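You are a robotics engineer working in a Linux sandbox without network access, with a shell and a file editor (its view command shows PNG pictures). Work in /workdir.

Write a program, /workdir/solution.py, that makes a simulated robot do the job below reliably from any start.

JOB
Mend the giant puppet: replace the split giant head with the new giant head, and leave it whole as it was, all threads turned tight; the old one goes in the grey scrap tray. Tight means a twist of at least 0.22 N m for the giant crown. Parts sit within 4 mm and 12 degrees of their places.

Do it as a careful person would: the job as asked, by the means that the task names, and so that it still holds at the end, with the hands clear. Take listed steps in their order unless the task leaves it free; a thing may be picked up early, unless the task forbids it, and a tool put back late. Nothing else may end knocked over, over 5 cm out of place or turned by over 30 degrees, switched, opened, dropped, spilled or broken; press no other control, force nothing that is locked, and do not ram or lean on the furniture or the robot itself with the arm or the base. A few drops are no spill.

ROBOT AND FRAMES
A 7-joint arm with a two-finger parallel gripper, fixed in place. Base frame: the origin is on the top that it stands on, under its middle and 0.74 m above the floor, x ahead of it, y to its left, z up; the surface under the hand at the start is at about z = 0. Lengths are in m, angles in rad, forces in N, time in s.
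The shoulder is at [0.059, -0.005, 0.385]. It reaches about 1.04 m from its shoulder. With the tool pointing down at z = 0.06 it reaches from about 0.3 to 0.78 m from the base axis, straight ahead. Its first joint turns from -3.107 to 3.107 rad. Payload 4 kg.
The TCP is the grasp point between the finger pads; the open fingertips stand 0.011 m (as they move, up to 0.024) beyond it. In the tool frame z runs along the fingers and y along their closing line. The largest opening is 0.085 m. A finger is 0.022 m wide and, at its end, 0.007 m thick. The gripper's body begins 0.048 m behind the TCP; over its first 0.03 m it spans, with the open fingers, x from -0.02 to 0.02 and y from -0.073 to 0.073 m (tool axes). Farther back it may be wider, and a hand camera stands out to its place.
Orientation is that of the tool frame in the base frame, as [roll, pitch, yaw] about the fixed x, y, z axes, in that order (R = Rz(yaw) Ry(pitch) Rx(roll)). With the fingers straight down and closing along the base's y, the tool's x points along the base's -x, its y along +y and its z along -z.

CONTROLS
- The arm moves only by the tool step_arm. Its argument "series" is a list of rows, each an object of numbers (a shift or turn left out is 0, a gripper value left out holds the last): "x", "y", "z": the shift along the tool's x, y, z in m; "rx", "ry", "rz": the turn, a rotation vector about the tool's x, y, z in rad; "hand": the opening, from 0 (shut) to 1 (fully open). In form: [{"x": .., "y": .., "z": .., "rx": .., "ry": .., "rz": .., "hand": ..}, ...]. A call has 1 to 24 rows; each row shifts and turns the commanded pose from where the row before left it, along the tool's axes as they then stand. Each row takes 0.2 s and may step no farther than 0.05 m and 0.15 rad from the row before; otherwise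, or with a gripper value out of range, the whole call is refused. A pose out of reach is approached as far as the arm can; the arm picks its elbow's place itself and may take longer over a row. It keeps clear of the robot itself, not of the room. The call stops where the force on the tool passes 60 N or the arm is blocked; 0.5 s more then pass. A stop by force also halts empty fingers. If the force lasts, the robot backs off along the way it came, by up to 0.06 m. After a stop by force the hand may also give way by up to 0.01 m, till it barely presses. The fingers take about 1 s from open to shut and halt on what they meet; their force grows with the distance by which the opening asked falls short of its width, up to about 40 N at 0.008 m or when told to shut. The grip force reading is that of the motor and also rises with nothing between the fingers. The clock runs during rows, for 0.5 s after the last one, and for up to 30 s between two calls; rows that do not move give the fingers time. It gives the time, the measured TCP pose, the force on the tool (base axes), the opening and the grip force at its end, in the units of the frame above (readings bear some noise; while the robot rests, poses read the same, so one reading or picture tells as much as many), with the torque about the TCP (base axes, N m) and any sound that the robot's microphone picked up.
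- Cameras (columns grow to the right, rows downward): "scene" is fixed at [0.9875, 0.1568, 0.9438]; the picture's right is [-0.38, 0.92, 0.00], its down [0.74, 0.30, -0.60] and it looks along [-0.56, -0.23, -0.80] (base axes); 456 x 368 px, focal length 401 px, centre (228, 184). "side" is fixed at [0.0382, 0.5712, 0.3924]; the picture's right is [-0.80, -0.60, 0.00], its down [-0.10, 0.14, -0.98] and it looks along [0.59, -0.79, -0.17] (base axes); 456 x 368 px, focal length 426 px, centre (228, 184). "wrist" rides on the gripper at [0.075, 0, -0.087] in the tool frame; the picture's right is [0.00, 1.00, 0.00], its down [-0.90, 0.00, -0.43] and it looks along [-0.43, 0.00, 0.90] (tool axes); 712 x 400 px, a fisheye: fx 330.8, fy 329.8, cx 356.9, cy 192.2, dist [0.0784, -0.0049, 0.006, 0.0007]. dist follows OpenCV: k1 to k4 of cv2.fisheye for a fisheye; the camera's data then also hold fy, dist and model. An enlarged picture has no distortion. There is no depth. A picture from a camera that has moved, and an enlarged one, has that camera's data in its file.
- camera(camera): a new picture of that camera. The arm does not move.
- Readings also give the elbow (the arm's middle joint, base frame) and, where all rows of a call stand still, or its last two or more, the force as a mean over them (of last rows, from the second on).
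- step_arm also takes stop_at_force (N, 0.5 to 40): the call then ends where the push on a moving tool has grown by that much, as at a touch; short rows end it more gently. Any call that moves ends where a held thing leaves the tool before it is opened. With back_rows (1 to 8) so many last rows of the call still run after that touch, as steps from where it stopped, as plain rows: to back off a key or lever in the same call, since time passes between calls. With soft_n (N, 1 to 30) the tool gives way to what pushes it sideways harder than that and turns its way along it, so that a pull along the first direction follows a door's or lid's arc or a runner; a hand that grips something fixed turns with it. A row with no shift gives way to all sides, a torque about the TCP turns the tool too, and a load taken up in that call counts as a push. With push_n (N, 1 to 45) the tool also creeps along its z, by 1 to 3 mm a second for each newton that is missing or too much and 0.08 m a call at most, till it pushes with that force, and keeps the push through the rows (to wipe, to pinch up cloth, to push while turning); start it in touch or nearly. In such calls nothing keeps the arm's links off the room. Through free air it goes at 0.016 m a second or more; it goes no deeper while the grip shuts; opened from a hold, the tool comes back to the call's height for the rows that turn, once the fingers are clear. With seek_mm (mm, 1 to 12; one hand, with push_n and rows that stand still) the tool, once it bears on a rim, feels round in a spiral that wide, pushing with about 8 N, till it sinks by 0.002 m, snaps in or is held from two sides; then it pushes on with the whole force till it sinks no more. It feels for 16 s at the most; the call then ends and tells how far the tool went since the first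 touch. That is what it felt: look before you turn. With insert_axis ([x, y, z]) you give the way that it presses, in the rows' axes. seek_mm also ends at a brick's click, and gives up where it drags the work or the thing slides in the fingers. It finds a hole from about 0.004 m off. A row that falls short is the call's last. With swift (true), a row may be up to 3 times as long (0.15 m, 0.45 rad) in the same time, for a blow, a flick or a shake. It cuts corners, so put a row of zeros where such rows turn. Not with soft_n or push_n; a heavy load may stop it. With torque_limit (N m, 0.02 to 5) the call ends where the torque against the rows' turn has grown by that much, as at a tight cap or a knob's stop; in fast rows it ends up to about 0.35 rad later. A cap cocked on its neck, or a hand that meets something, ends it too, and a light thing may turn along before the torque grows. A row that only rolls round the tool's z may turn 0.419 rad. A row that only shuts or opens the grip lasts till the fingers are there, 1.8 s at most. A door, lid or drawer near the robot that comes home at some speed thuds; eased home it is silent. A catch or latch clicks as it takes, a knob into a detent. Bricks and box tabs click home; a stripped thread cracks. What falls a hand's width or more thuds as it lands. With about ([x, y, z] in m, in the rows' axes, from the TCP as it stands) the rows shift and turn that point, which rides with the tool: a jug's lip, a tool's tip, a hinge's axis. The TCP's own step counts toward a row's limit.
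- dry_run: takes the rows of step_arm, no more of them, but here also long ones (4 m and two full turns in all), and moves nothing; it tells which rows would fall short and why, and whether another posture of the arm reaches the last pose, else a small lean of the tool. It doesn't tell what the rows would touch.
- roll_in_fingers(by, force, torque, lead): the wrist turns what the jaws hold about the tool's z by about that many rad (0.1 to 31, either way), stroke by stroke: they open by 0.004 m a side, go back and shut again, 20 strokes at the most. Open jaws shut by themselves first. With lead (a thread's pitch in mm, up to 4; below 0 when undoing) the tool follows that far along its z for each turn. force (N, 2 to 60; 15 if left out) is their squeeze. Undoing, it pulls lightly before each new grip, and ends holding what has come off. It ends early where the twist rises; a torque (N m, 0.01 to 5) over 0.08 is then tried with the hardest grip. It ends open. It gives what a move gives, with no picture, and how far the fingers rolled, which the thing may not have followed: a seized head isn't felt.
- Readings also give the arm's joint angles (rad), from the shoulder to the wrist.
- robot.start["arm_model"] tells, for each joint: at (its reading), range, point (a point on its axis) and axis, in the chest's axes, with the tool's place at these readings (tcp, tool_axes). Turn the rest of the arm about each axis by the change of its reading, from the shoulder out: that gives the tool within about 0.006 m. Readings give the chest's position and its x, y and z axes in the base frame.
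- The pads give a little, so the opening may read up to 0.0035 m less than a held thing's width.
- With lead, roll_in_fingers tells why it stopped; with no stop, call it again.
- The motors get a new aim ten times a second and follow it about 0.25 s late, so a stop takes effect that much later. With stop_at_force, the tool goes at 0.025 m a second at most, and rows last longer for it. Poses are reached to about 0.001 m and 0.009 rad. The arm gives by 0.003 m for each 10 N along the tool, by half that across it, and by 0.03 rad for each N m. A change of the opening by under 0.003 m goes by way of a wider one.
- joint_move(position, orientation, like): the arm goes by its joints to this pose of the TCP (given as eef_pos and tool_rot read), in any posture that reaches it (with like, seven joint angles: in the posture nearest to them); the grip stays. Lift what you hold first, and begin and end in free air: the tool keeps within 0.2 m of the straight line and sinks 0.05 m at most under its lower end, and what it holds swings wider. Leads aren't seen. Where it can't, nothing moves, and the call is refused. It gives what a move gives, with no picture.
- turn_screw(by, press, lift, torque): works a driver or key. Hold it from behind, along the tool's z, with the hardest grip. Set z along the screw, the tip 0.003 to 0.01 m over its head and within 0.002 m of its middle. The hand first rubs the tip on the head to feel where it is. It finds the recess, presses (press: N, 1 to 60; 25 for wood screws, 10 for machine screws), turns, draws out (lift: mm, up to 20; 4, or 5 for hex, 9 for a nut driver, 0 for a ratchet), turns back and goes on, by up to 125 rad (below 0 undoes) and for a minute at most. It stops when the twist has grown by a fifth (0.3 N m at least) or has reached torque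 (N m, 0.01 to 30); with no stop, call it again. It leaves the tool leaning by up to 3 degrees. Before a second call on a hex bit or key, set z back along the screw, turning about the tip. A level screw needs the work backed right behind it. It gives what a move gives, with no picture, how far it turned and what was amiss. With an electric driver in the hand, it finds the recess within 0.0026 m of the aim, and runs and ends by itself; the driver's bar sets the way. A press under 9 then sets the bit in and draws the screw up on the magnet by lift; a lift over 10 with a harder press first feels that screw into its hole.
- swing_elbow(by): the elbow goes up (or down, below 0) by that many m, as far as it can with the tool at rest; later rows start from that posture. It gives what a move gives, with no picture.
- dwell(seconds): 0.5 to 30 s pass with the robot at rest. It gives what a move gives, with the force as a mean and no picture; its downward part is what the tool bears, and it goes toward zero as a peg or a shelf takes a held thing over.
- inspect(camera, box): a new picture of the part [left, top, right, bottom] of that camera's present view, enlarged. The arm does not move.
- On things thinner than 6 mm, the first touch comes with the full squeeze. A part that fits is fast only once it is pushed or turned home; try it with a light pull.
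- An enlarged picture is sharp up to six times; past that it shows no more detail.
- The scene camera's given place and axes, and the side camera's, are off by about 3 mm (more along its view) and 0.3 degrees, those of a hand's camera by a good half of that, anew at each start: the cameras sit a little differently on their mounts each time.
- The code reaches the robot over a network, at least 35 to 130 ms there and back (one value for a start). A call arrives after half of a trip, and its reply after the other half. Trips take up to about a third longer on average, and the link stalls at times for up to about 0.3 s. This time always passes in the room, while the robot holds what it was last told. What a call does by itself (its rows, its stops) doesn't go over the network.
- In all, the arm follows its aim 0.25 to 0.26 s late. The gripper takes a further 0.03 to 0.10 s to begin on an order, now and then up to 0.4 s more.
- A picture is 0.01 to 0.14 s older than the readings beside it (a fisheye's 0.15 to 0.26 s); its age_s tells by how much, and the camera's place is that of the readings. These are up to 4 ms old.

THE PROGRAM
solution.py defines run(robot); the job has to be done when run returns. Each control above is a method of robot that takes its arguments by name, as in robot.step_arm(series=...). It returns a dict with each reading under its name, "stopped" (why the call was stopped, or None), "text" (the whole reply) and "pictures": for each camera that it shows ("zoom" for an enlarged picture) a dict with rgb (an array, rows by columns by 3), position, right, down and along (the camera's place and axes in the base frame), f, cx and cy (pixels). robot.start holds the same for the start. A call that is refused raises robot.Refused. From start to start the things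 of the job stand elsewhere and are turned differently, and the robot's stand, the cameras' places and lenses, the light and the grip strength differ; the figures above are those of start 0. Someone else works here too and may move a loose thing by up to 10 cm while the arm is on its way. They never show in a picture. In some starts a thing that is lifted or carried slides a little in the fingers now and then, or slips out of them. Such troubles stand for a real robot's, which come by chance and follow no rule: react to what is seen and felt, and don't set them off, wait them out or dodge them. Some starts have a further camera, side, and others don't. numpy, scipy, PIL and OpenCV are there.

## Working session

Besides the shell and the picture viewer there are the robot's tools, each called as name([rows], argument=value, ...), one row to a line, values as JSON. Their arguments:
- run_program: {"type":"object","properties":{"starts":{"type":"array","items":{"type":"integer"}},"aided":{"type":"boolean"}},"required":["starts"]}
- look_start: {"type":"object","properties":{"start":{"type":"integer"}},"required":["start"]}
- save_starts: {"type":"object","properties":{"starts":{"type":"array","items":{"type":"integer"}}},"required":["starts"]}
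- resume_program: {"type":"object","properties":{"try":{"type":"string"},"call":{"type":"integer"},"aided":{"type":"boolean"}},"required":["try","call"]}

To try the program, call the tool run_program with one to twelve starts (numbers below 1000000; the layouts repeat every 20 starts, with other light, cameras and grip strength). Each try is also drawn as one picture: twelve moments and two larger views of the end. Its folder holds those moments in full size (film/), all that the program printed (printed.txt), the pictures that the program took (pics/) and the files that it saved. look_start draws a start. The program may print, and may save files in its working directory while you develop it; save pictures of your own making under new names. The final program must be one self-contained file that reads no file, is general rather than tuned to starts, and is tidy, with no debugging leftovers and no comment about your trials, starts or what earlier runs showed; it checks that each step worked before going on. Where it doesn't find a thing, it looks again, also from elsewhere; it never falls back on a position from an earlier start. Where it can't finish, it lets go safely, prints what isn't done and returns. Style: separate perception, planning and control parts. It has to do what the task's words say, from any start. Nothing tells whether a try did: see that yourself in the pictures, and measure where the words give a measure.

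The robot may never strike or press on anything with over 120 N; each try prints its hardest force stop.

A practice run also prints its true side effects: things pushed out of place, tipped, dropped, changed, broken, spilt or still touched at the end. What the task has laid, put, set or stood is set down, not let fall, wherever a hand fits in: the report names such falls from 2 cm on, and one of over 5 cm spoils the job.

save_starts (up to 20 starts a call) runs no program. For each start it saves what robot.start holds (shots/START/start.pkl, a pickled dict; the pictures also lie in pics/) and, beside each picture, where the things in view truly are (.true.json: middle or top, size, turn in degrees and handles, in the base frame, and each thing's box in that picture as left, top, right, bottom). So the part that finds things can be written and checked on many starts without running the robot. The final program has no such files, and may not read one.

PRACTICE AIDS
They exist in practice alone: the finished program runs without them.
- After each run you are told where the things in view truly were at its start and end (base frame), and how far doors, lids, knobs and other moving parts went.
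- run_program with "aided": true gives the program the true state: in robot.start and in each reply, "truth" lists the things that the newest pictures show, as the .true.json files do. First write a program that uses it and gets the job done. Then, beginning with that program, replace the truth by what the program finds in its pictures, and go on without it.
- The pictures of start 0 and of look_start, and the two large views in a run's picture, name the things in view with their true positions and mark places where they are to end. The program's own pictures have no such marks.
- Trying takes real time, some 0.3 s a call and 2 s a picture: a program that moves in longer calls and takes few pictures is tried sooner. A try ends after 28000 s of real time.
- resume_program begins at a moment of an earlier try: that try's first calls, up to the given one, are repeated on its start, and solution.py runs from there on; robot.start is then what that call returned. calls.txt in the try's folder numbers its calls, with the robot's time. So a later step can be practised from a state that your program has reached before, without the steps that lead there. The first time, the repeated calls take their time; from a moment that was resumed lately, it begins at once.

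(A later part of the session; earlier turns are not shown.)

```bash
cd /workdir; sed -n 420,860p dev/main.py
```

```text
            soft = cv2.GaussianBlur(region, (0, 0), 1.3)
            slope = np.dstack([cv2.Sobel(soft, -1, 1, 0), cv2.Sobel(soft, -1, 0, 1)]) / 8
            v, u = np.nonzero((region > cv2.erode(region, None)) & (norm(slope) > 0.12) & (depth < 9))
            steep = norm(slope[v, u])[:, None]
            normal = -slope[v, u] / steep
            pixels = np.c_[u, v] + normal * np.clip((soft[v, u, None] - 0.5) / steep, 0, 1)
            u_out, v_out = np.clip(np.rint(pixels + 1.5 * normal), 0, self.size - 1).astype(int).T
            other, drop = paint[v_out, u_out], depth[v_out, u_out] - depth[v, u]
            pixels -= 0.3 * normal * (drop > 0.003)[:, None]    # drawn points swell an outline a little
            found = np.c_[self.lift(pixels, depth[v, u, None]), normal, np.full(len(u), k), other]
            rows.append(found[(other != k) & (drop > -0.003)])
        return np.vstack(rows)

    def evidence(self, borders, steps):
        """How well each border fits the picture at each of the steps (half pixels) along its normal."""
        span = np.arange(steps[0] - 3, steps[-1] + 3.1, 0.5)
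        pixels = (self.project(borders[:, :3])[:, None] + borders[:, None, 3:5] * span[:, None]).astype(np.float32)
        tone = cv2.remap(self.tone, pixels, None, cv2.INTER_LINEAR)
        valid = cv2.remap(self.valid.astype(np.float32), pixels, None, cv2.INTER_LINEAR) > 0.99
        u, v = np.moveaxis(np.clip(np.rint(pixels), 0, self.size - 1).astype(int), -1, 0)
        within, without = borders[:, 5:6].astype(int), borders[:, 6:7].astype(int)
        inner = self.odds[v, u, within]
        outer = np.where(without == NOTHING, 1 - inner, self.odds[v, u, without % NOTHING])

        def at(values, shift):
            return values[:, 6 + shift:6 + shift + len(steps)]

        contrast = norm((at(tone, 1) - at(tone, -1)) * (2.0, 1.5, 1.0)) ** 2
        paints = (0.1 + np.maximum(at(inner, -3), at(inner, -6))) * (0.1 + np.maximum(at(outer, 3), at(outer, 6)))
        return contrast / (contrast.max(1, keepdims=True) + 0.0025) * paints * (at(valid, -3) & at(valid, 3))


# ======================================================================================
# Perception: fitting models to pictures
# ======================================================================================

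class Match(namedtuple('Match', 'pose quality alone edges', defaults=(None, 0.0, 0.0, 0.0))):
    """A pose, how well the paints agree, how little of the like is left over around it, and how well the borders fit."""

    @property
    def score(self):
        return self.quality * self.alone * self.edges


def best_of(matches):
    return max(matches, key=lambda match: match.score, default=Match())


# How far a first guess may be off: along (m) and about (rad) the base axes.
FREE = (0.006, 0.006, 0.006, 0.15, 0.15, 0.15)
STANDING = (0.01, 0.01, 0.0005, 0.001, 0.001, 0.2)
LYING = (0.01, 0.01, 0.004, 0.15, 0.15, 0.2)
SHIFTED = (0.006, 0.006, 0.006, 0.0001, 0.0001, 0.0001)


def slack_at_rest(pose):
    return STANDING if abs(pose.R[2, 2]) > 0.998 else LYING


def refine(window, shape, pose, slack, reach):
    """Moves a pose till the model's borders lie on those of the picture, from up to reach pixels away."""
    start, prior = pose, np.diag(1 / np.square(slack))
    steps = np.arange(-reach, reach + 0.1, 0.5)
    for blur in np.maximum(reach * 0.6 * 0.55 ** np.arange(3), 1.2):
        centre, borders = pose(shape.centre), window.borders(shape, pose)
        if not len(borders):
            break
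        evidence = window.evidence(borders, steps)
        q, normal = (borders[:, :3] - window.pose.p) @ window.pose.R, borders[:, 3:5]
        pull = (np.c_[normal, -(normal * q[:, :2]).sum(1) / q[:, 2]] * window.f / q[:, 2:]) @ window.pose.R.T
        J = np.c_[pull, np.cross(borders[:, :3] - centre, pull)]
        so_far, change = np.r_[centre - start(shape.centre), rotvec(pose.R @ start.R.T)], np.zeros(6)
        for sigma in np.geomspace(blur, max(blur / 2.5, 0.8), 12):
            near = evidence * np.exp(-0.5 * ((steps - (J @ change)[:, None]) / sigma) ** 2)
            mass = near.sum(1) + 1e-9
            weight = mass / (mass + 0.3) / (4 * sigma ** 2 + 16)
            change = np.linalg.solve(J.T @ (J * weight[:, None]) + prior, J.T @ (weight * (near @ steps) / mass) - prior @ so_far)
        pose = pose.turned(change[3:], centre)
        pose.p += change[:3]
    return pose


def rim(paint):
    body = (paint != NOTHING).astype(np.uint8)
    return cv2.dilate(body, np.ones((7, 7))) > cv2.dilate(body, np.ones((3, 3)))


def judge(window, shape, pose):
    paint, _ = window.render(shape, pose)
    around, borders = rim(paint) & window.valid, window.borders(shape, pose)
    if (window.valid & (paint != NOTHING)).sum() < 0.35 * (paint != NOTHING).sum() or not (around.any() and len(borders)):
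        return Match(pose)
    logs, weights = [np.log(0.01)], [1e-6]
    for k in np.unique(paint[paint != NOTHING]):
        core = (cv2.erode((paint == k).astype(np.uint8), None) > 0) & window.valid
        if core.any():
            logs.append(np.log(0.02 + window.odds[core, k].mean()))
            weights.append(core.sum() ** 0.7)
    alone = 1 - min(window.odds[around][:, list({GOLD, RED, *shape.paints})].sum(-1).mean(), 1)
    evidence = window.evidence(borders, np.arange(-4, 4.1, 0.5))
    edges = evidence[:, 6:11].max(1).sum() / (1 + (evidence.max(1) > 0).sum())
    return Match(pose, np.exp(np.average(logs, weights=weights)), alone, edges)


def track(shot, shape, guess, slack, fine=True):
    """The match of a shape that is within about a centimetre of a guess."""
    window = Window(shot, guess(shape.centre), 1.35 * shape.radius, 100)
    pose = refine(window, shape, guess, slack, 8)
    if fine:
        close = Window(shot, pose(shape.centre), 1.2 * shape.radius, min(int(2.4 * shape.radius / 0.000501), 240))
        pose = refine(close, shape, pose, slack, 5)
    return judge(window, shape, pose)


def search(shot, shape, place, floor, rests=None, last=None):
    """The best match of a shape that rests on floor within about its radius of place: in any way, or as last seen."""
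    target = np.r_[place[:2], floor + shape.centre[2]]
    window, pad = Window(shot, target, 1.9 * shape.radius, 72), 14
    gain = [(2 * window.odds[..., k] - 0.8) * window.valid for k in range(NOTHING)]
    stray = window.odds[..., list({GOLD, RED, *shape.paints})].sum(-1) * window.valid
    guesses = []
    for R in rests or shape.rests:
        pose = shape.resting(R, target, floor)
        paint = window.render(shape, pose)[0][pad:-pad, pad:-pad]
        score = -cv2.matchTemplate(stray, rim(paint).astype(np.float32), cv2.TM_CCORR)
        for k in np.unique(paint[paint != NOTHING]):
            score += cv2.matchTemplate(gain[k], (paint == k).astype(np.float32), cv2.TM_CCORR)
        _, best, _, corner = cv2.minMaxLoc(score)
        centre, eye = pose(shape.centre), window.pose.p
        ray = window.lift(window.project(centre) + np.subtract(corner, pad), 1.0) - eye
        guesses.append((best, Pose(pose.p + eye + ray * (centre[2] - eye[2]) / ray[2] - centre, R)))
    guesses.sort(key=lambda guess: -guess[0])
    poses = [pose for score, pose in guesses[:4] if score > 0] + ([last] if last else [])
    return best_of(track(shot, shape, pose, slack_at_rest(pose), fine=False) for pose in poses)


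def track_held(shot, shape, guess, hand):
    """The match of a part that may have slid and turned between the pads."""
    x, y, z = hand.R.T
    nearer = Pose(guess.p - 0.008 * z + 0.006 * x, guess.R)     # a fit shrinks more readily than it grows
    starts = [guess, nearer] + [Pose(nearer.p + 0.01 * way, guess.R) for way in (x, -x, z, -z)]
    starts += [nearer.turned(0.25 * way, hand.p) for way in (y, -y)]
    return track(shot, shape, best_of(track(shot, shape, start, FREE, fine=False) for start in starts).pose, FREE)


def is_chipped(shot, pose):
    """Whether pale wood shows through the paint of a head that is seen from the side."""
    window = Window(shot, pose(HEAD.centre), 1.2 * HEAD.radius, 160)
    paint = cv2.medianBlur(window.render(HEAD, pose)[0], 3)
    core = (cv2.erode(np.isin(paint, (RED, BLACK)).astype(np.uint8), np.ones((7, 7))) > 0) & window.valid
    if not core.any():
        return False
    red, blue, light = np.moveaxis(window.tone, -1, 0)
    pale = (red > 0) & (red < 0.3) & (blue > 0.15) & (blue < 0.42) & (light > np.median(light[core]) + 0.3)
    return cv2.morphologyEx(pale.astype(np.uint8), cv2.MORPH_OPEN, np.ones((3, 3)))[core].mean() > 0.025


def patches(shot, shape):
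    """Rough places on the table where the picture shows about enough of a shape's paints."""
    picture = shot.wide
    mask = ((shot.odds[..., shape.paints].sum(-1) > 0.6) & ~shot.hidden).astype(np.uint8)
    mask = cv2.morphologyEx(cv2.morphologyEx(mask, cv2.MORPH_OPEN, np.ones((2, 2))), cv2.MORPH_CLOSE, np.ones((7, 7)))
    _, _, stats, middles = cv2.connectedComponentsWithStats(mask)
    places = []
    for area, middle in sorted(zip(stats[1:, cv2.CC_STAT_AREA], middles[1:]), key=lambda patch: -patch[0]):
        ray = picture.ray(middle)
        if ray[2] > -0.3 * norm(ray):
            continue
        place = picture.pose.p + ray * (0.03 - picture.pose.p[2]) / ray[2]
        share = area * (norm(place - picture.pose.p) / picture.f[0] / shape.radius) ** 2
        if 0.05 < share < 6 and all(norm(place - other) > 0.5 * shape.radius for other in places):
            window = Window(shot, place, 1.6 * shape.radius, 24)
            around = window.valid & (np.hypot(*(np.indices(window.valid.shape) - window.middle)) > 9)
            if around.any() and window.odds[around][:, [TABLE, GREY, BROWN]].sum(-1).mean() > 0.5:
                places.append(place)
    return places


class Camera:
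    """The wrist camera, with what has been learnt about its colour cast and its place on the hand."""

    def __init__(self, robot, arm):
        self.robot, self.arm = robot, arm
        self.table, self.offset = None, np.zeros(3)

    def shoot(self, covers=(), target=None, radius=0.0):
        """A shot, enlarged around target; the gripper and the given point sets count as hiding what is behind."""
        self.arm.rest()
        hand = self.arm.pose
        data = self.robot.camera(camera='wrist')['pictures']['wrist']
        wide, zoom = Picture(data, hand.R @ self.offset), None
        self.table = table_tone(data['rgb'], self.table)
        hidden = np.any([wide.silhouette(hand(points), 0.0005) for points in gripper_blocks(round(self.arm.width / MM))]
                        + [wide.silhouette(points, 0.004) for points in covers], 0)
        if target is not None:
            middle, half = wide.project(target), wide.f[0] * radius / norm(target - wide.pose.p)
            low, high = np.clip([middle - half, middle + half], 0, wide.size).astype(int)
            if (high - low).min() > 12:
                data = self.robot.inspect(camera='wrist', box=[*low.tolist(), *high.tolist()])['pictures']['zoom']
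                zoom = Picture(data, hand.R @ self.offset)
        return Shot(wide, self.table, hidden, zoom)

    def calibrate(self, sightings, height):
        """Learns the camera's offset from (hand, seen place) pairs of one point of known height; returns the point."""
        A = np.vstack([np.c_[np.eye(3)[:, :2], -hand.R] for hand, _ in sightings])
        b = np.concatenate([place - height * UP for _, place in sightings])
        solution = np.linalg.lstsq(A, b, rcond=None)[0]
        if abs(A @ solution - b).max() > 0.003 or norm(solution[2:]) > 0.015:
            raise Mishap('the views of the crown disagree')
        self.offset = self.offset + solution[2:]
        return np.r_[solution[:2], height]


class Thing:
    """One thing of the job and where it was last seen (None while that isn't known)."""

    def __init__(self, name, shape):
        self.name, self.shape, self.pose = name, shape, None

    @property
    def centre(self):
        return self.pose(self.shape.centre)

    @property
    def points(self):
        return self.pose(self.shape.points)


class Ground:
    """A height map of what else stands about: space is free where the table was seen through it."""

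    CELL, CORNER, CELLS = 0.005, np.array([-0.3, -0.9]), (280, 360)
    TALL, SMALL = 0.3, 0.06

    def __init__(self):
        self.places = np.dstack([np.moveaxis(np.indices(self.CELLS), 0, -1) * self.CELL + self.CORNER, np.zeros(self.CELLS)])
        self.height = np.full(self.CELLS, np.nan, np.float32)

    def cells(self, points):
        index = np.rint((points[..., :2] - self.CORNER) / self.CELL).astype(int)
        return tuple(np.moveaxis(np.clip(index, 0, np.subtract(self.CELLS, 1)), -1, 0))

    def update(self, shot, known):
        """Takes in a shot; the known point sets are no part of the map."""
        clear, taken, unseen = range(3)
        state = cv2.morphologyEx((shot.odds[..., TABLE] < 0.4).astype(np.uint8), cv2.MORPH_OPEN, np.ones((6, 6)))
        for points in known:
            state[shot.wide.silhouette(points, 0.008)] = clear
        state[cv2.dilate(shot.hidden.astype(np.uint8), np.ones((13, 13))) > 0] = unseen
        ceiling = np.full(self.CELLS, self.TALL, np.float32)
        for z in np.linspace(0.24, 0, 13):
            if z < shot.wide.pose.p[2] - 0.05:
                ceiling[shot.wide.read(state, self.places + z * UP, unseen) == clear] = z
        ground = shot.wide.read(state, self.places, unseen)
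        height = np.where(np.isnan(self.height) & (ground == unseen), np.nan, np.fmin(self.height, ceiling))
        self.height = np.where(ground == taken, np.maximum(height, np.minimum(ceiling, self.SMALL)), height)

    def relief(self, things, margin):
        """The map with the given things drawn in, everything widened by a margin."""
        height = np.nan_to_num(self.height, nan=self.SMALL)
        for thing in things:
            height[self.cells(thing.points)] = 0
        for thing in things:
            np.maximum.at(height, self.cells(thing.points), thing.points[:, 2])
        return cv2.dilate(height, cv2.getStructuringElement(cv2.MORPH_ELLIPSE, (2 * round(margin / self.CELL) + 1,) * 2))

    def clearance(self, relief, points):
        return (points[:, 2] - relief[self.cells(points)]).min()

    def room(self, things, floor=0.0):
        """For each cell, how far it is to anything that stands higher than floor."""
        return cv2.distanceTransform((self.relief(things, 0) < floor + 0.002).astype(np.uint8), cv2.DIST_L2, 5) * self.CELL


# ======================================================================================
# Planning
# ======================================================================================

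HOVER = 0.07                                # the hand looks from this far before it closes in
FULL_OPENING = 0.085
OPENING = {HEAD: 0.078, CROWN: 0.068}       # with room on both sides of the part
CROWN_GRIP = 0.0245                         # the TCP over the foot of a standing crown
MAX_LEAN = 1.25
TWELVE = np.arange(12) * np.pi / 6
TWENTY_FOUR = np.arange(24) * np.pi / 12
RING = 0.33, 0.64                           # the distances from the shoulder at which parts are handled best

# A grip and where it takes the part: to its goal, to a better place on the table, or dragged into the open.
Plan = namedtuple('Plan', 'hand opening target purpose')
DELIVER, PUT_RIGHT, DRAG = range(3)


def cheapest(options):
    """The options whose first item, the cost, is finite, from the lowest cost up."""
    return sorted((option for option in options if option[0] < np.inf), key=lambda option: option[0])


def standing(pose):
    return pose.tilt < 0.35


def upside_down(pose):
    return pose.tilt > np.pi - 0.35


def grips(thing, heading):
    """Ways to take a part, as (cost, hand pose). The closing line is level and crosses the part's axis."""
    pose, is_head = thing.pose, thing.shape is HEAD
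    leans, ways = np.arange(-6, 9) * 0.15, []
    if standing(pose):
        leans = np.arange(-4, 5) * 0.15
        for k, angle in enumerate(TWELVE):
            if not is_head:
                ways.append((0, heading + angle, CROWN_GRIP, 0))
            elif k % 6 == 0:                                                # over the ears
                ways.append((0, bearing(pose.R[:, 0]) + angle, 0.060, 0))
            else:                                                           # by the ring, clear of the nose
                ways.append((1, bearing(pose.R[:, 0]) + angle, 0.075, 0))
    elif upside_down(pose):                                                 # by the neck
        ways = [(0, heading + angle, 0.010, 0.010) for angle in TWELVE]
    else:                                                                   # lying, by the ring or the band
        ways = [(30 * back, bearing(pose.R[:, 2]) + side, 0.066 if is_head else 0.016, back)
                for side in (0, np.pi) for back in (0.004, 0.008, 0.012)]
    return [(cost, hand_pose(pose([0, 0, height]), yaw, lean).backed(back))
            for cost, yaw, height, back in ways for lean in leans]


def rough_grips(thing):
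    """Yields (cost, hand pose, opening) that get a part between the fingers anyhow, with little to spare."""
    points = thing.points
    for yaw, lean, sway in product(TWENTY_FOUR, (0, 0.3, -0.3, 0.6, -0.6), (0, 0.25, -0.25)):
        hand = hand_pose(thing.centre, yaw, lean) * Pose(np.zeros(3), turn([sway, 0, 0]))
        x, y, _ = hand.inverse()(points).T
        low, high = np.percentile(y[abs(x) < 0.016], (0, 100))
        if high - low + 0.009 <= FULL_OPENING:
            skew = abs(np.sin(2 * np.arccos(np.clip(hand.R[:, 1] @ thing.pose.R[:, 2], -1, 1))))
            for back in (0.006, 0.014):
                yield skew + 2 * abs(sway) + 50 * back, (hand * Pose([0, (low + high) / 2, 0])).backed(back), high - low + 0.009


def tipped(R, tilt):
    """These axes with z brought to the given tilt by the shortest way."""
    hinge = level(bearing(R[:, 2]) + np.pi / 2)
    return turn(hinge * (tilt - Pose(np.zeros(3), R).tilt)) @ R


class Planner:
    """Chooses grips, places and paths that are in reach and clear of everything known."""

    def __init__(self, arm, ground, things):
        self.arm, self.ground, self.things = arm, ground, things

    def others(self, thing):
        return [other for other in self.things if other is not thing and other.pose]

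    def heading(self, p):
        return bearing(p - self.arm.shoulder)

    def twist(self, hand):
        """How far the hand is turned from facing away from the base."""
        return wrap(hand_yaw(hand) - self.heading(hand.p))

    def strain(self, hand):
        """How awkward a pose and the look from behind it are for the arm; infinite if out of reach."""
        arm = posture(hand, self.arm.shoulder)
        near, far = sorted((arm.reach, norm(hand.backed(WRIST + HOVER).p - self.arm.shoulder)))
        twist, lean = abs(self.twist(hand)), np.pi - hand.tilt
        if twist > 2.25 or lean > MAX_LEAN or near < 0.255 or far > 0.715 or np.cos(arm.bend) * np.cos(arm.sway) < np.cos(1.95):
            return np.inf
        overbent = max(0.2 - arm.bend, 0)   # past the forearm's line the arm swings its elbow out
        return 0.15 * twist ** 2 + 1.5 * lean ** 2 + 5 * lean * overbent + 20 * max(0.29 - near, far - 0.68, 0)

    def is_clear(self, hand, opening, relief):
        """Whether the hand has room at this pose, open and shut, and on its way in."""
        wide, shut = hand_points(round(opening / MM)), hand_points(round(opening / MM) - 26)
        forearm = hand([0, 0, -WRIST]) + [0.13 * level(a) for a in range(7)]
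        points = np.vstack([hand(shut), forearm] + [hand.backed(HOVER * k / 3)(wide) for k in range(4)])
        return self.ground.clearance(relief, points) > 0.0005

    def choose(self, thing, targets, hands, purpose, max_lean=MAX_LEAN):
        """The easiest plan among (cost, hand) that take the thing as it stands and (cost, target), or None."""
        tight, roomy = (self.ground.relief(self.others(thing), margin) for margin in (0.005, 0.02))
        opening, ups, options = OPENING[thing.shape], np.array([target.R[2] for _, target in targets]).reshape(-1, 3), []
        for cost, hand in hands:
            cost += self.strain(hand)
            if cost < np.inf and self.is_clear(hand, opening, tight):
                cost += 0.5 * (not self.is_clear(hand, opening, roomy))
                grip = thing.pose.inverse() * hand
                for k in np.flatnonzero(-ups @ grip.R[:, 2] > np.cos(max_lean)):
                    extra, target = targets[k]
                    end = target * grip
                    options.append((cost + extra + self.strain(end), hand, target, end))
        refusals = {}
        for _, hand, target, end in cheapest(options):
            if sum(refusals.values()) > 40:
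                break
            if refusals.get(hand, 0) < 3 and self.is_clear(end.raised(0.002), opening, tight) and self.is_smooth(hand, end):
                if self.can_reach(hand.backed(HOVER), hand, end.raised(0.02), end, end.backed(HOVER)):
                    return Plan(hand, opening, target, purpose)
                refusals[hand] = refusals.get(hand, 0) + 1
        return None

    def choose_drag(self, thing, floor):
        """The easiest plan that draws a hemmed-in part along its floor into the open, or None."""
        others, points, centre = self.others(thing), thing.points + 0.004 * UP, thing.centre
        bare, tight, room = self.ground.relief(others, 0), self.ground.relief(others, 0.005), self.ground.room(others, floor)

        def snags(shift):
            return (points[:, 2] < bare[self.ground.cells(points + shift)]).sum()

        def cramp(shift):
            radius = norm((centre + shift - self.arm.shoulder)[:2])
            return 60 * max(0.1 - room[self.ground.cells(centre + shift)], 0) + 30 * max(RING[0] - radius, radius - RING[1], 0)

        lanes = [list(takewhile(lambda shift: snags(shift) <= snags(0), np.outer(np.arange(1, 13) * 0.01, level(angle))))
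                 for angle in TWENTY_FOUR]
        hands = cheapest((cost + self.strain(hand), hand, opening) for cost, hand, opening in rough_grips(thing))
        options = []
        for cost, hand, opening in islice((way for way in hands if self.is_clear(*way[1:], tight)), 30):
            body = hand(hand_points(round(opening / MM)))
            for lane in lanes:
                options += [(cost + cramp(shift) + 8 * norm(shift), hand, opening, shift)
                            for shift in takewhile(lambda shift: self.ground.clearance(tight, body + shift) > 0, lane)
                            if cramp(shift) < cramp(0) - 0.3]
        clear = (option for option in cheapest(options) if self.is_clear(Pose(option[3]) * option[1], option[2], tight))
        for _, hand, opening, shift in islice(clear, 40):
            end = Pose(shift) * hand
            if self.strain(end) < np.inf and self.can_reach(hand.backed(HOVER), hand, end, end.backed(HOVER)):
                return Plan(hand, opening, Pose(shift) * thing.pose, DRAG)
        return None

    def place(self, thing, hold, targets):
        """The easiest of (cost, target) for a held thing. If it has slid, the fingers may land a little before it."""
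        relief = self.ground.relief(self.others(thing), 0.005)
        ends = [(cost, target, target * hold.inverse()) for cost, target in targets]
        options = cheapest((cost + self.strain(end), target, end) for cost, target, end in ends)
        for gap in (0.002, 0.008, 0.015):
            clear = (option for option in options if self.is_clear(option[2].raised(gap), OPENING[thing.shape], relief))
            for _, target, end in islice(clear, 12):
                if self.can_reach(end.raised(0.02), end, end.backed(HOVER)):
                    return target
```

```bash
cd /workdir; sed -n 860,1260p dev/main.py
```

```text
                    return target
        return None

    def is_smooth(self, start, goal):
        """Whether the wrist is no more overbent on the way than at its ends."""
        bends = [posture(pose, self.arm.shoulder).bend for pose in self.sweep(start, goal, 7)]
        return min(bends) > min(bends[0], bends[-1], 0.1) - 0.15

    def can_reach(self, *stops):
        """Whether the arm gets through these poses in turn, from where it is."""
        legs = zip((self.arm.aim,) + stops, stops)
        return self.arm.can_follow([pose for a, b in legs for pose in self.sweep(a, b, 10 if norm(a.p - b.p) > 0.1 or norm(rotvec(a.R.T @ b.R)) > 0.3 else 2)[1:]])

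    def table_places(self, thing, near):
        """Poses on free parts of the table as (cost, pose): standing if possible, else handy for that."""
        room = self.ground.room(self.others(thing))[::8, ::8].ravel()
        spots = self.ground.places[::8, ::8].reshape(-1, 3)
        radius = norm((spots - self.arm.shoulder)[:, :2])
        costs = 4 * norm((spots - near)[:, :2]) + 30 * np.maximum(0.1 - room, 0)
        usable = np.flatnonzero((room > 0.06) & (radius > RING[0]) & (radius < RING[1]))
        chosen = []
        for k in usable[np.argsort(costs[usable])]:
            if all(norm(spots[k] - spots[other]) > 0.05 for other in chosen):
                chosen.append(k)
        R, stances = thing.pose.R, []
        if upside_down(thing.pose):         # it is laid down first, toward any side
            stances = [(0, tipped(turn(level(self.heading(thing.centre) + angle)) @ R, 1.5)) for angle in TWELVE]
        else:
            stances = [(0, tipped(R, 0))]
            if not standing(thing.pose):    # a crown rights itself from a slant
                stances += [(12, R)] + [(5 * tilt, tipped(R, tilt)) for tilt in (0.2, 0.4) if thing.shape is CROWN]
        relief = self.ground.relief(self.others(thing), 0.015)

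        @lru_cache(None)
        def awkwardness(k, direction):
            """The cost of standing up a part that lies on spot k with its top toward a direction (degrees)."""
            yaw, p = np.radians(direction), spots[k] + 0.04 * UP
            hands = hand_pose(p, yaw, -0.9), hand_pose(p, yaw + np.pi, 0.9)
            strains = [self.strain(hand) for hand in hands if self.is_clear(hand, OPENING[thing.shape], relief)]
            return min(strains + [12]) + 3 * abs(np.cos(yaw - self.heading(p))) + 60 * max(0.1 - room[k], 0)

        places = []
        for (extra, R), k, yaw in product(stances, chosen[:20], TWELVE):
            pose = thing.shape.resting(turn(yaw * UP) @ R, spots[k], 0)
            later = awkwardness(k, round(np.degrees(bearing(pose.R[:, 2])), -1)) if pose.tilt > 1 else 0
            places.append((costs[k] + extra + later, pose))
        return places

    def tray_places(self, thing, tray):
        """Poses in the tray as (cost, pose), the way up that the thing is now."""
        relief = self.ground.relief(self.others(thing), 0.005)
        R, places = tipped(thing.pose.R, 0) if standing(thing.pose) else thing.pose.R, []
        for x in (0, -0.025, 0.025):
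            for y in (0, -0.018, 0.018):
                for yaw in TWENTY_FOUR:
                    pose = thing.shape.resting(turn(yaw * UP) @ R, tray.pose([x, y, 0]), TRAY_FLOOR)
                    if self.ground.clearance(relief, pose(thing.shape.points)) > -0.002:
                        places.append((30 * np.hypot(x, y), pose))
        return places

    def sweep(self, start, goal, count):
        """Poses from start to goal on a curve about the base that never winds the wrist up."""
        ends, shoulder = (start, goal), self.arm.shoulder
        heading, twist = self.heading(start.p), [self.twist(end) for end in ends]
        swing = wrap(self.heading(goal.p) - heading)
        polar = np.array([np.r_[norm((end.p - shoulder)[:2]), end.p[2], angle, rotvec(hand_pose(end.p, hand_yaw(end)).R.T @ end.R)]
                          for end, angle in zip(ends, twist)])
        poses = []
        for t in np.linspace(0, 1, count):
            radius, z, angle, *lean = polar[0] + t * (polar[1] - polar[0])
            p = np.r_[(shoulder + radius * level(heading + t * swing))[:2], z]
            poses.append(hand_pose(p, heading + t * swing + angle) * Pose(np.zeros(3), turn(lean)))
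        return poses

    def path(self, goal, load=None, hold=None):
        """A way to the goal over everything on the table. A load is kept low, lest it fall far."""
        start = self.arm.aim
        points = hand_points(round(self.arm.width / MM))
        if load:
            points = np.vstack([points, hold(load.shape.points[::3])])
        relief = self.ground.relief(self.others(load), 0.03)
        length = norm((goal.p - start.p)[:2]) + 0.15 * abs(self.twist(goal) - self.twist(start)) + 0.15 * abs(goal.tilt - start.tilt)
        poses = self.sweep(start, goal, int(length / 0.017) + 2)
        z = np.array([pose.p[2] for pose in poses])
        least = z + 0.018 - [self.ground.clearance(relief, pose(points)) for pose in poses]
        wanted = np.maximum(least, z.min() if load else np.maximum(z, 0.14))
        wanted[[0, -1]] = np.maximum(least, z)[[0, -1]]
        along = np.linspace(0, length, len(poses))
        wanted = (wanted - 2 * abs(along[:, None] - along)).max(1)
        return [pose.raised(rise) for pose, rise in zip(poses, wanted - z)] + [goal]


# ======================================================================================
# Control
# ======================================================================================

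class Arm:
    """Moves in base-frame poses. The arm's rows add up from its last order, so that aim is kept track of."""

    def __init__(self, robot):
        self.robot, self.reading = robot, robot.start
        self.shoulder = np.add(robot.start['chest position'], robot.start['arm_model']['point'][1])
        self.aim, self.loaded = self.pose, False

    @property
    def pose(self):
        return Pose(self.reading['eef_pos'], Rotation.from_euler('xyz', self.reading['tool_rot']).as_matrix())

    @property
    def width(self):
        return self.reading['width']

    @property
    def twist(self):
        """The torque about the vertical, positive against a clockwise turn."""
        return self.reading['ft_torque'][2]

    @property
    def wound(self):
        """Whether the upper arm has rolled so far that joints may run into their ends."""
        return abs(self.reading['joint angles'][2]) > 0.9

    @staticmethod
    def row(step):
        return dict(zip(('x', 'y', 'z', 'rx', 'ry', 'rz'), map(float, np.r_[step.p, rotvec(step.R)])))

    def send(self, rows, **options):
        self.reading = self.robot.step_arm(series=rows, **options)
        if self.loaded and self.width < 0.012:
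            self.aim, self.loaded = self.pose, False
            raise Mishap('it slipped out of the fingers')

    def follow(self, poses, step=0.03, roll=0.13, **options):
        """Goes through poses in rows of at most step (m) and roll (rad). False if a stop that was asked for came."""
        poses = list(poses)
        for _ in range(20):
            rows = []
            while poses and len(rows) < 24:
                whole = self.aim.inverse() * poses[0]
                spin = rotvec(whole.R)
                limit = roll if norm(spin[:2]) < 1e-6 else min(roll, 0.13)
                count = max(1, np.ceil(max(norm(whole.p) / step, norm(spin) / limit) - 1e-6))
                part = Pose(whole.p / count, turn(spin / count))
                rows.append(self.row(part))
                self.aim = self.aim * part
                if count == 1:
                    poses.pop(0)
            self.send(rows, **options)
            stopped = self.reading['stopped']
            if stopped or 'out of reach' in self.reading['text'] or options.keys() & {'soft_n', 'push_n'}:
                self.aim = self.pose
            elif not poses:
                error = self.aim.inverse() * self.pose
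                self.aim = self.aim * Pose(0.3 * error.p, turn(0.3 * rotvec(error.R)))
            if stopped and not options:
                raise Mishap(f'the arm was stopped: {stopped}')
            if stopped or not poses:
                return not stopped
        raise Mishap('the arm makes no headway')

    def move(self, goal, step=0.02, **options):
        return self.follow([goal], step, **options)

    def settle(self, goal, **options):
        """Brings the hand as exactly as it goes to a goal close by."""
        for _ in range(4):
            error = goal.inverse() * self.pose
            if norm(error.p) < 0.0005 and norm(rotvec(error.R)) < 0.012:
                break
            if not self.move(goal, 0.004, **options):
                return False
        return True

    def screw(self, angle, axis, roll, **options):
        """Turns about the upright line through axis (counterclockwise above 0), rising as the thread does."""
        start, count = self.aim, int(np.ceil(abs(angle) / roll - 1e-6))
        return self.follow([start.turned(a * UP, axis).raised(PITCH * a / (2 * np.pi))
                            for a in np.linspace(0, angle, count + 1)[1:]], roll=roll * 1.01, **options)

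    def spin(self, angle):
        """Rolls quickly about the tool's own axis."""
        self.follow([self.aim * Pose(np.zeros(3), turn(angle * UP))], roll=0.4)

    def jump(self, goal):
        """Goes to a goal high up by the joints, into the posture with the elbow up and the wrist unwound."""
        self.reading = self.robot.joint_move(position=goal.p.tolist(), like=[float(hand_yaw(goal)), 0.1, 0, 1.5, 0, 1.1, 0],
                                             orientation=Rotation.from_matrix(goal.R).as_euler('xyz').tolist())
        self.aim = self.pose

    def unwind(self):
        """Undoes what the joints have drifted by; the hand must be high up."""
        joints = self.reading['joint angles']
        if abs(joints[2]) > 0.4 or abs(joints[4]) > 0.7:
            with suppress(self.robot.Refused):
                self.jump(self.pose)

    def mind_elbow(self):
        """Lifts a sagging elbow. With the wrist straight that would wind it up, so then only if it must be."""
        height, straight = self.reading['elbow'][2], abs(self.reading['joint angles'][5]) < 0.4
        if height < posture(self.pose, self.shoulder).elbow - 0.07 and (height < 0.48 or not straight):
            with suppress(self.robot.Refused):
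                self.reading = self.robot.swing_elbow(by=0.3)
                self.aim = self.pose

    def can_follow(self, poses):
        rows = [self.row(a.inverse() * b) for a, b in zip([self.aim] + poses, poses)]
        try:
            return 'fall short' not in self.robot.dry_run(series=rows)['text']
        except self.robot.Refused:
            return False

    def rest(self, rows=1, **options):
        self.send([{}] * rows, **options)
        if options:
            self.aim = self.pose

    def open(self, width):
        self.loaded = False
        self.send([{'hand': min(width / FULL_OPENING, 1)}])

    def shut(self):
        self.send([{'hand': 0}])
        self.loaded = self.width > 0.02
        if not self.loaded:
            raise Mishap('the fingers shut on nothing')


# ======================================================================================
# The job
# ======================================================================================

GOOD = 0.55                 # the quality of a match that is believed
STROKE = 2.4                # rad that the wrist turns the crown in one grip
TIGHT, ENOUGH = 0.36, 0.27  # N m: the twist aimed for, and the least that is accepted

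# Where to look over the table from: heading off the puppet's, radius of the TCP, lean.
VANTAGES = [(0, 0.50, 0.42), (0.15, 0.36, 0.15), (0.6, 0.42, 0.42), (-0.4, 0.40, 0.42), (0.1, 0.62, 0.65), (1.1, 0.38, 0.3)]


class Mender:
    def __init__(self, robot):
        self.robot, self.arm, self.ground = robot, Arm(robot), Ground()
        self.camera = Camera(robot, self.arm)
        self.things = [Thing('puppet', BODY), Thing('tray', TRAY), Thing('split head', HEAD),
                       Thing('new head', HEAD), Thing('crown', CROWN)]
        self.body, self.tray, self.old, self.new, self.crown = self.things
        self.planner = Planner(self.arm, self.ground, self.things)
        self.held = self.hold = None    # the thing in the fingers and its pose in the tool frame
        self.facing = np.eye(3)         # the way the head faces, in the axes of the puppet's plate

    # ---- knowing where things are ----

    def seat(self, height):
        return self.body.pose.raised(height)

    def on_post(self, thing):
        return bool(thing.pose) and norm((thing.pose.p - self.body.pose.p)[:2]) < 0.012 and thing.pose.p[2] > 0.09

    def in_tray(self, place):
        return bool(self.tray.pose) and (abs(self.tray.pose.inverse()(place)[:2]) < (0.072, 0.057)).all()

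    def floor(self, place):
        """The height of what a part at this place would rest on."""
        if self.body.pose and (abs(self.body.pose.inverse()(place)[:2]) < (0.052, 0.062)).all():
            return PLATE_TOP
        return TRAY_FLOOR if self.in_tray(place) else 0.0

    def figure(self):
        """The points of the puppet above its plate, with whatever sits on its post."""
        points = np.vstack([thing.points for thing in self.things if thing is self.body or self.on_post(thing)])
        return points[points[:, 2] > PLATE_TOP + 0.001]

    def look(self, thing=None):
        """A shot, enlarged on a thing if one is given."""
        covers = []
        if self.held and thing is not self.held:
            covers.append((self.arm.pose * self.hold)(self.held.shape.points))
        if self.body.pose and not (thing and (thing in (self.body, self.held) or self.on_post(thing))):
            covers.append(self.figure())
        if thing is None:
            return self.camera.shoot(covers)
        return self.camera.shoot(covers, thing.centre, thing.shape.radius + 0.012)

    def note_ground(self, shot):
        known = [thing.points for thing in self.things if thing.pose and thing is not self.body and not self.on_post(thing)]
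        self.ground.update(shot, known + [self.body.points[self.body.points[:, 2] < PLATE_TOP + 0.001]])

    def sightings(self, shot, thing):
        """Yields the poses in which a shot seems to show a loose thing, the nearest to where it was first."""
        is_part = thing is not self.tray
        rivals = [other.centre for other in self.planner.others(thing) if is_part and other.shape in (HEAD, CROWN)]
        last, places = thing.pose, patches(shot, thing.shape)
        if last:
            centre = thing.centre
            places = [centre] + sorted((p for p in places if 0.01 < norm((p - centre)[:2]) < 0.16), key=lambda p: norm(p - centre))
        for place in places:
            built_up = is_part and self.ground.height[self.ground.cells(place)] > 0.2 and not self.in_tray(place)
            if not built_up and all(norm(place - rival) > 0.025 for rival in rivals):
                match = search(shot, thing.shape, place, self.floor(place) if is_part else 0.0, last=last)
                if match.quality > GOOD and match.alone > 0.6 and all(
                        norm(match.pose(thing.shape.centre) - rival) > 0.03 for rival in rivals):
                    yield match.pose
            last = None

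    def observe(self, thing):
        """Looks closely at a thing from where the hand is. True if it is seen. A fallen head is told by its paint."""
        shot, mounted = self.look(thing), self.on_post(thing)
        for guess in [thing.pose] if mounted else self.sightings(shot, thing):
            match = track(shot, thing.shape, guess, FREE if mounted else slack_at_rest(guess))
            fallen_head = thing.shape is HEAD and 1.0 < match.pose.tilt < 2.0
            if match.quality > GOOD and not (fallen_head and is_chipped(shot, match.pose) != (thing is self.old)):
                thing.pose = match.pose
                if not mounted:
                    self.note_ground(shot)
                return True
        return False

    def spot(self, shot, thing):
        """Finds a thing in a wide shot and makes sure of it in an enlarged one."""
        last = thing.pose
        for pose in self.sightings(shot, thing):
            thing.pose = pose
            if self.observe(thing):
                return True
        thing.pose = last
        return False

    def vantage(self, heading, offset, radius, lean):
        p = self.arm.shoulder + radius * level(heading + offset)
        return hand_pose(np.r_[p[:2], 0.48], heading + offset, lean)

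    def overview(self, *wanted):
        """Looks over the table, from as many sides as it takes to see the wanted things."""
        missing = list(wanted)
        for sweep in range(2):
            for vantage in VANTAGES:
                self.travel(self.vantage(self.planner.heading(self.body.pose.p), *vantage))
                self.arm.unwind()
                shot = self.look()
                for thing in self.things[1:]:
                    if thing.pose and thing not in wanted and not self.on_post(thing):
                        thing.pose = next(self.sightings(shot, thing), thing.pose)
                missing = [thing for thing in missing if not self.spot(shot, thing)]
                self.note_ground(shot)
                if not missing:
                    return
            for thing in missing:
                thing.pose = None
        raise Impossible(f'the {missing[0].name} is nowhere to be seen')

    def look_on_post(self, thing):
        """Looks whether a part sits or hangs on the post, and notes its pose if it does."""
        self.travel(hand_pose(self.body.pose.p + (0.32 if thing.shape is HEAD else 0.29) * UP, self.planner.heading(self.body.pose.p)))
        heights = (HEAD_SEAT, POST_TOP - 0.003) if thing.shape is HEAD else (THREAD_START,)
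        thing.pose = self.seat(heights[0])
        shot, rests = self.look(thing), [R for R in thing.shape.rests if R[2, 2] > 0.99]
        guesses = [search(shot, thing.shape, self.body.pose.p, height, rests).pose for height in heights]
        best = best_of(track(shot, thing.shape, guess, FREE) for guess in guesses if guess)
        thing.pose = best.pose
        lookalike = thing.shape is CROWN and best.edges < GOOD      # a bare head's top is gold too
        if lookalike or best.quality < GOOD or not self.on_post(thing):
            thing.pose = None
        return bool(thing.pose)

    def check_hold(self):
        """Sees how the held part sits in the fingers now."""
        thing = self.held
        thing.pose = self.arm.pose * self.hold
        shot = self.look(thing)
        guess = self.arm.pose * self.hold
        best = track_held(shot, thing.shape, guess, self.arm.pose)
        if best.quality < GOOD:
            raise Mishap(f'the {thing.name} is not to be made out in the fingers')
        if thing.shape is CROWN:    # it is round, so its turn about its own axis is left as it was
            axes = guess.R[:, 2], best.pose.R[:, 2]
            best.pose.R = turn(np.cross(*axes) / np.sinc(np.arccos(min(np.dot(*axes), 1)) / np.pi)) @ guess.R
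        thing.pose, self.hold = best.pose, self.arm.pose.inverse() * best.pose

    # ---- handling things ----

    def travel(self, goal):
        path = self.planner.path(goal, self.held, self.hold)
        leg = 8 if max(np.pi - pose.tilt for pose in path) > 0.5 else len(path)
        for k in range(0, len(path), leg):
            self.arm.mind_elbow()
            self.arm.follow(path[k:k + leg], 0.02 if self.held else 0.03)
        if norm(self.arm.pose.p - goal.p) > 0.015:
            raise Mishap('the arm did not get there')

    def carry(self, target):
        self.travel(target * self.hold.inverse())

    def align(self, target):
        """Brings the held part exactly to a pose close by. False if it touches something on the way."""
        for _ in range(3):
            self.check_hold()
            error = target.inverse() * self.held.pose
            if norm(error.p) < 0.0007 and norm(rotvec(error.R)) < 0.02:
                break
            if not self.arm.settle(target * self.hold.inverse(), stop_at_force=5):
                return False
```

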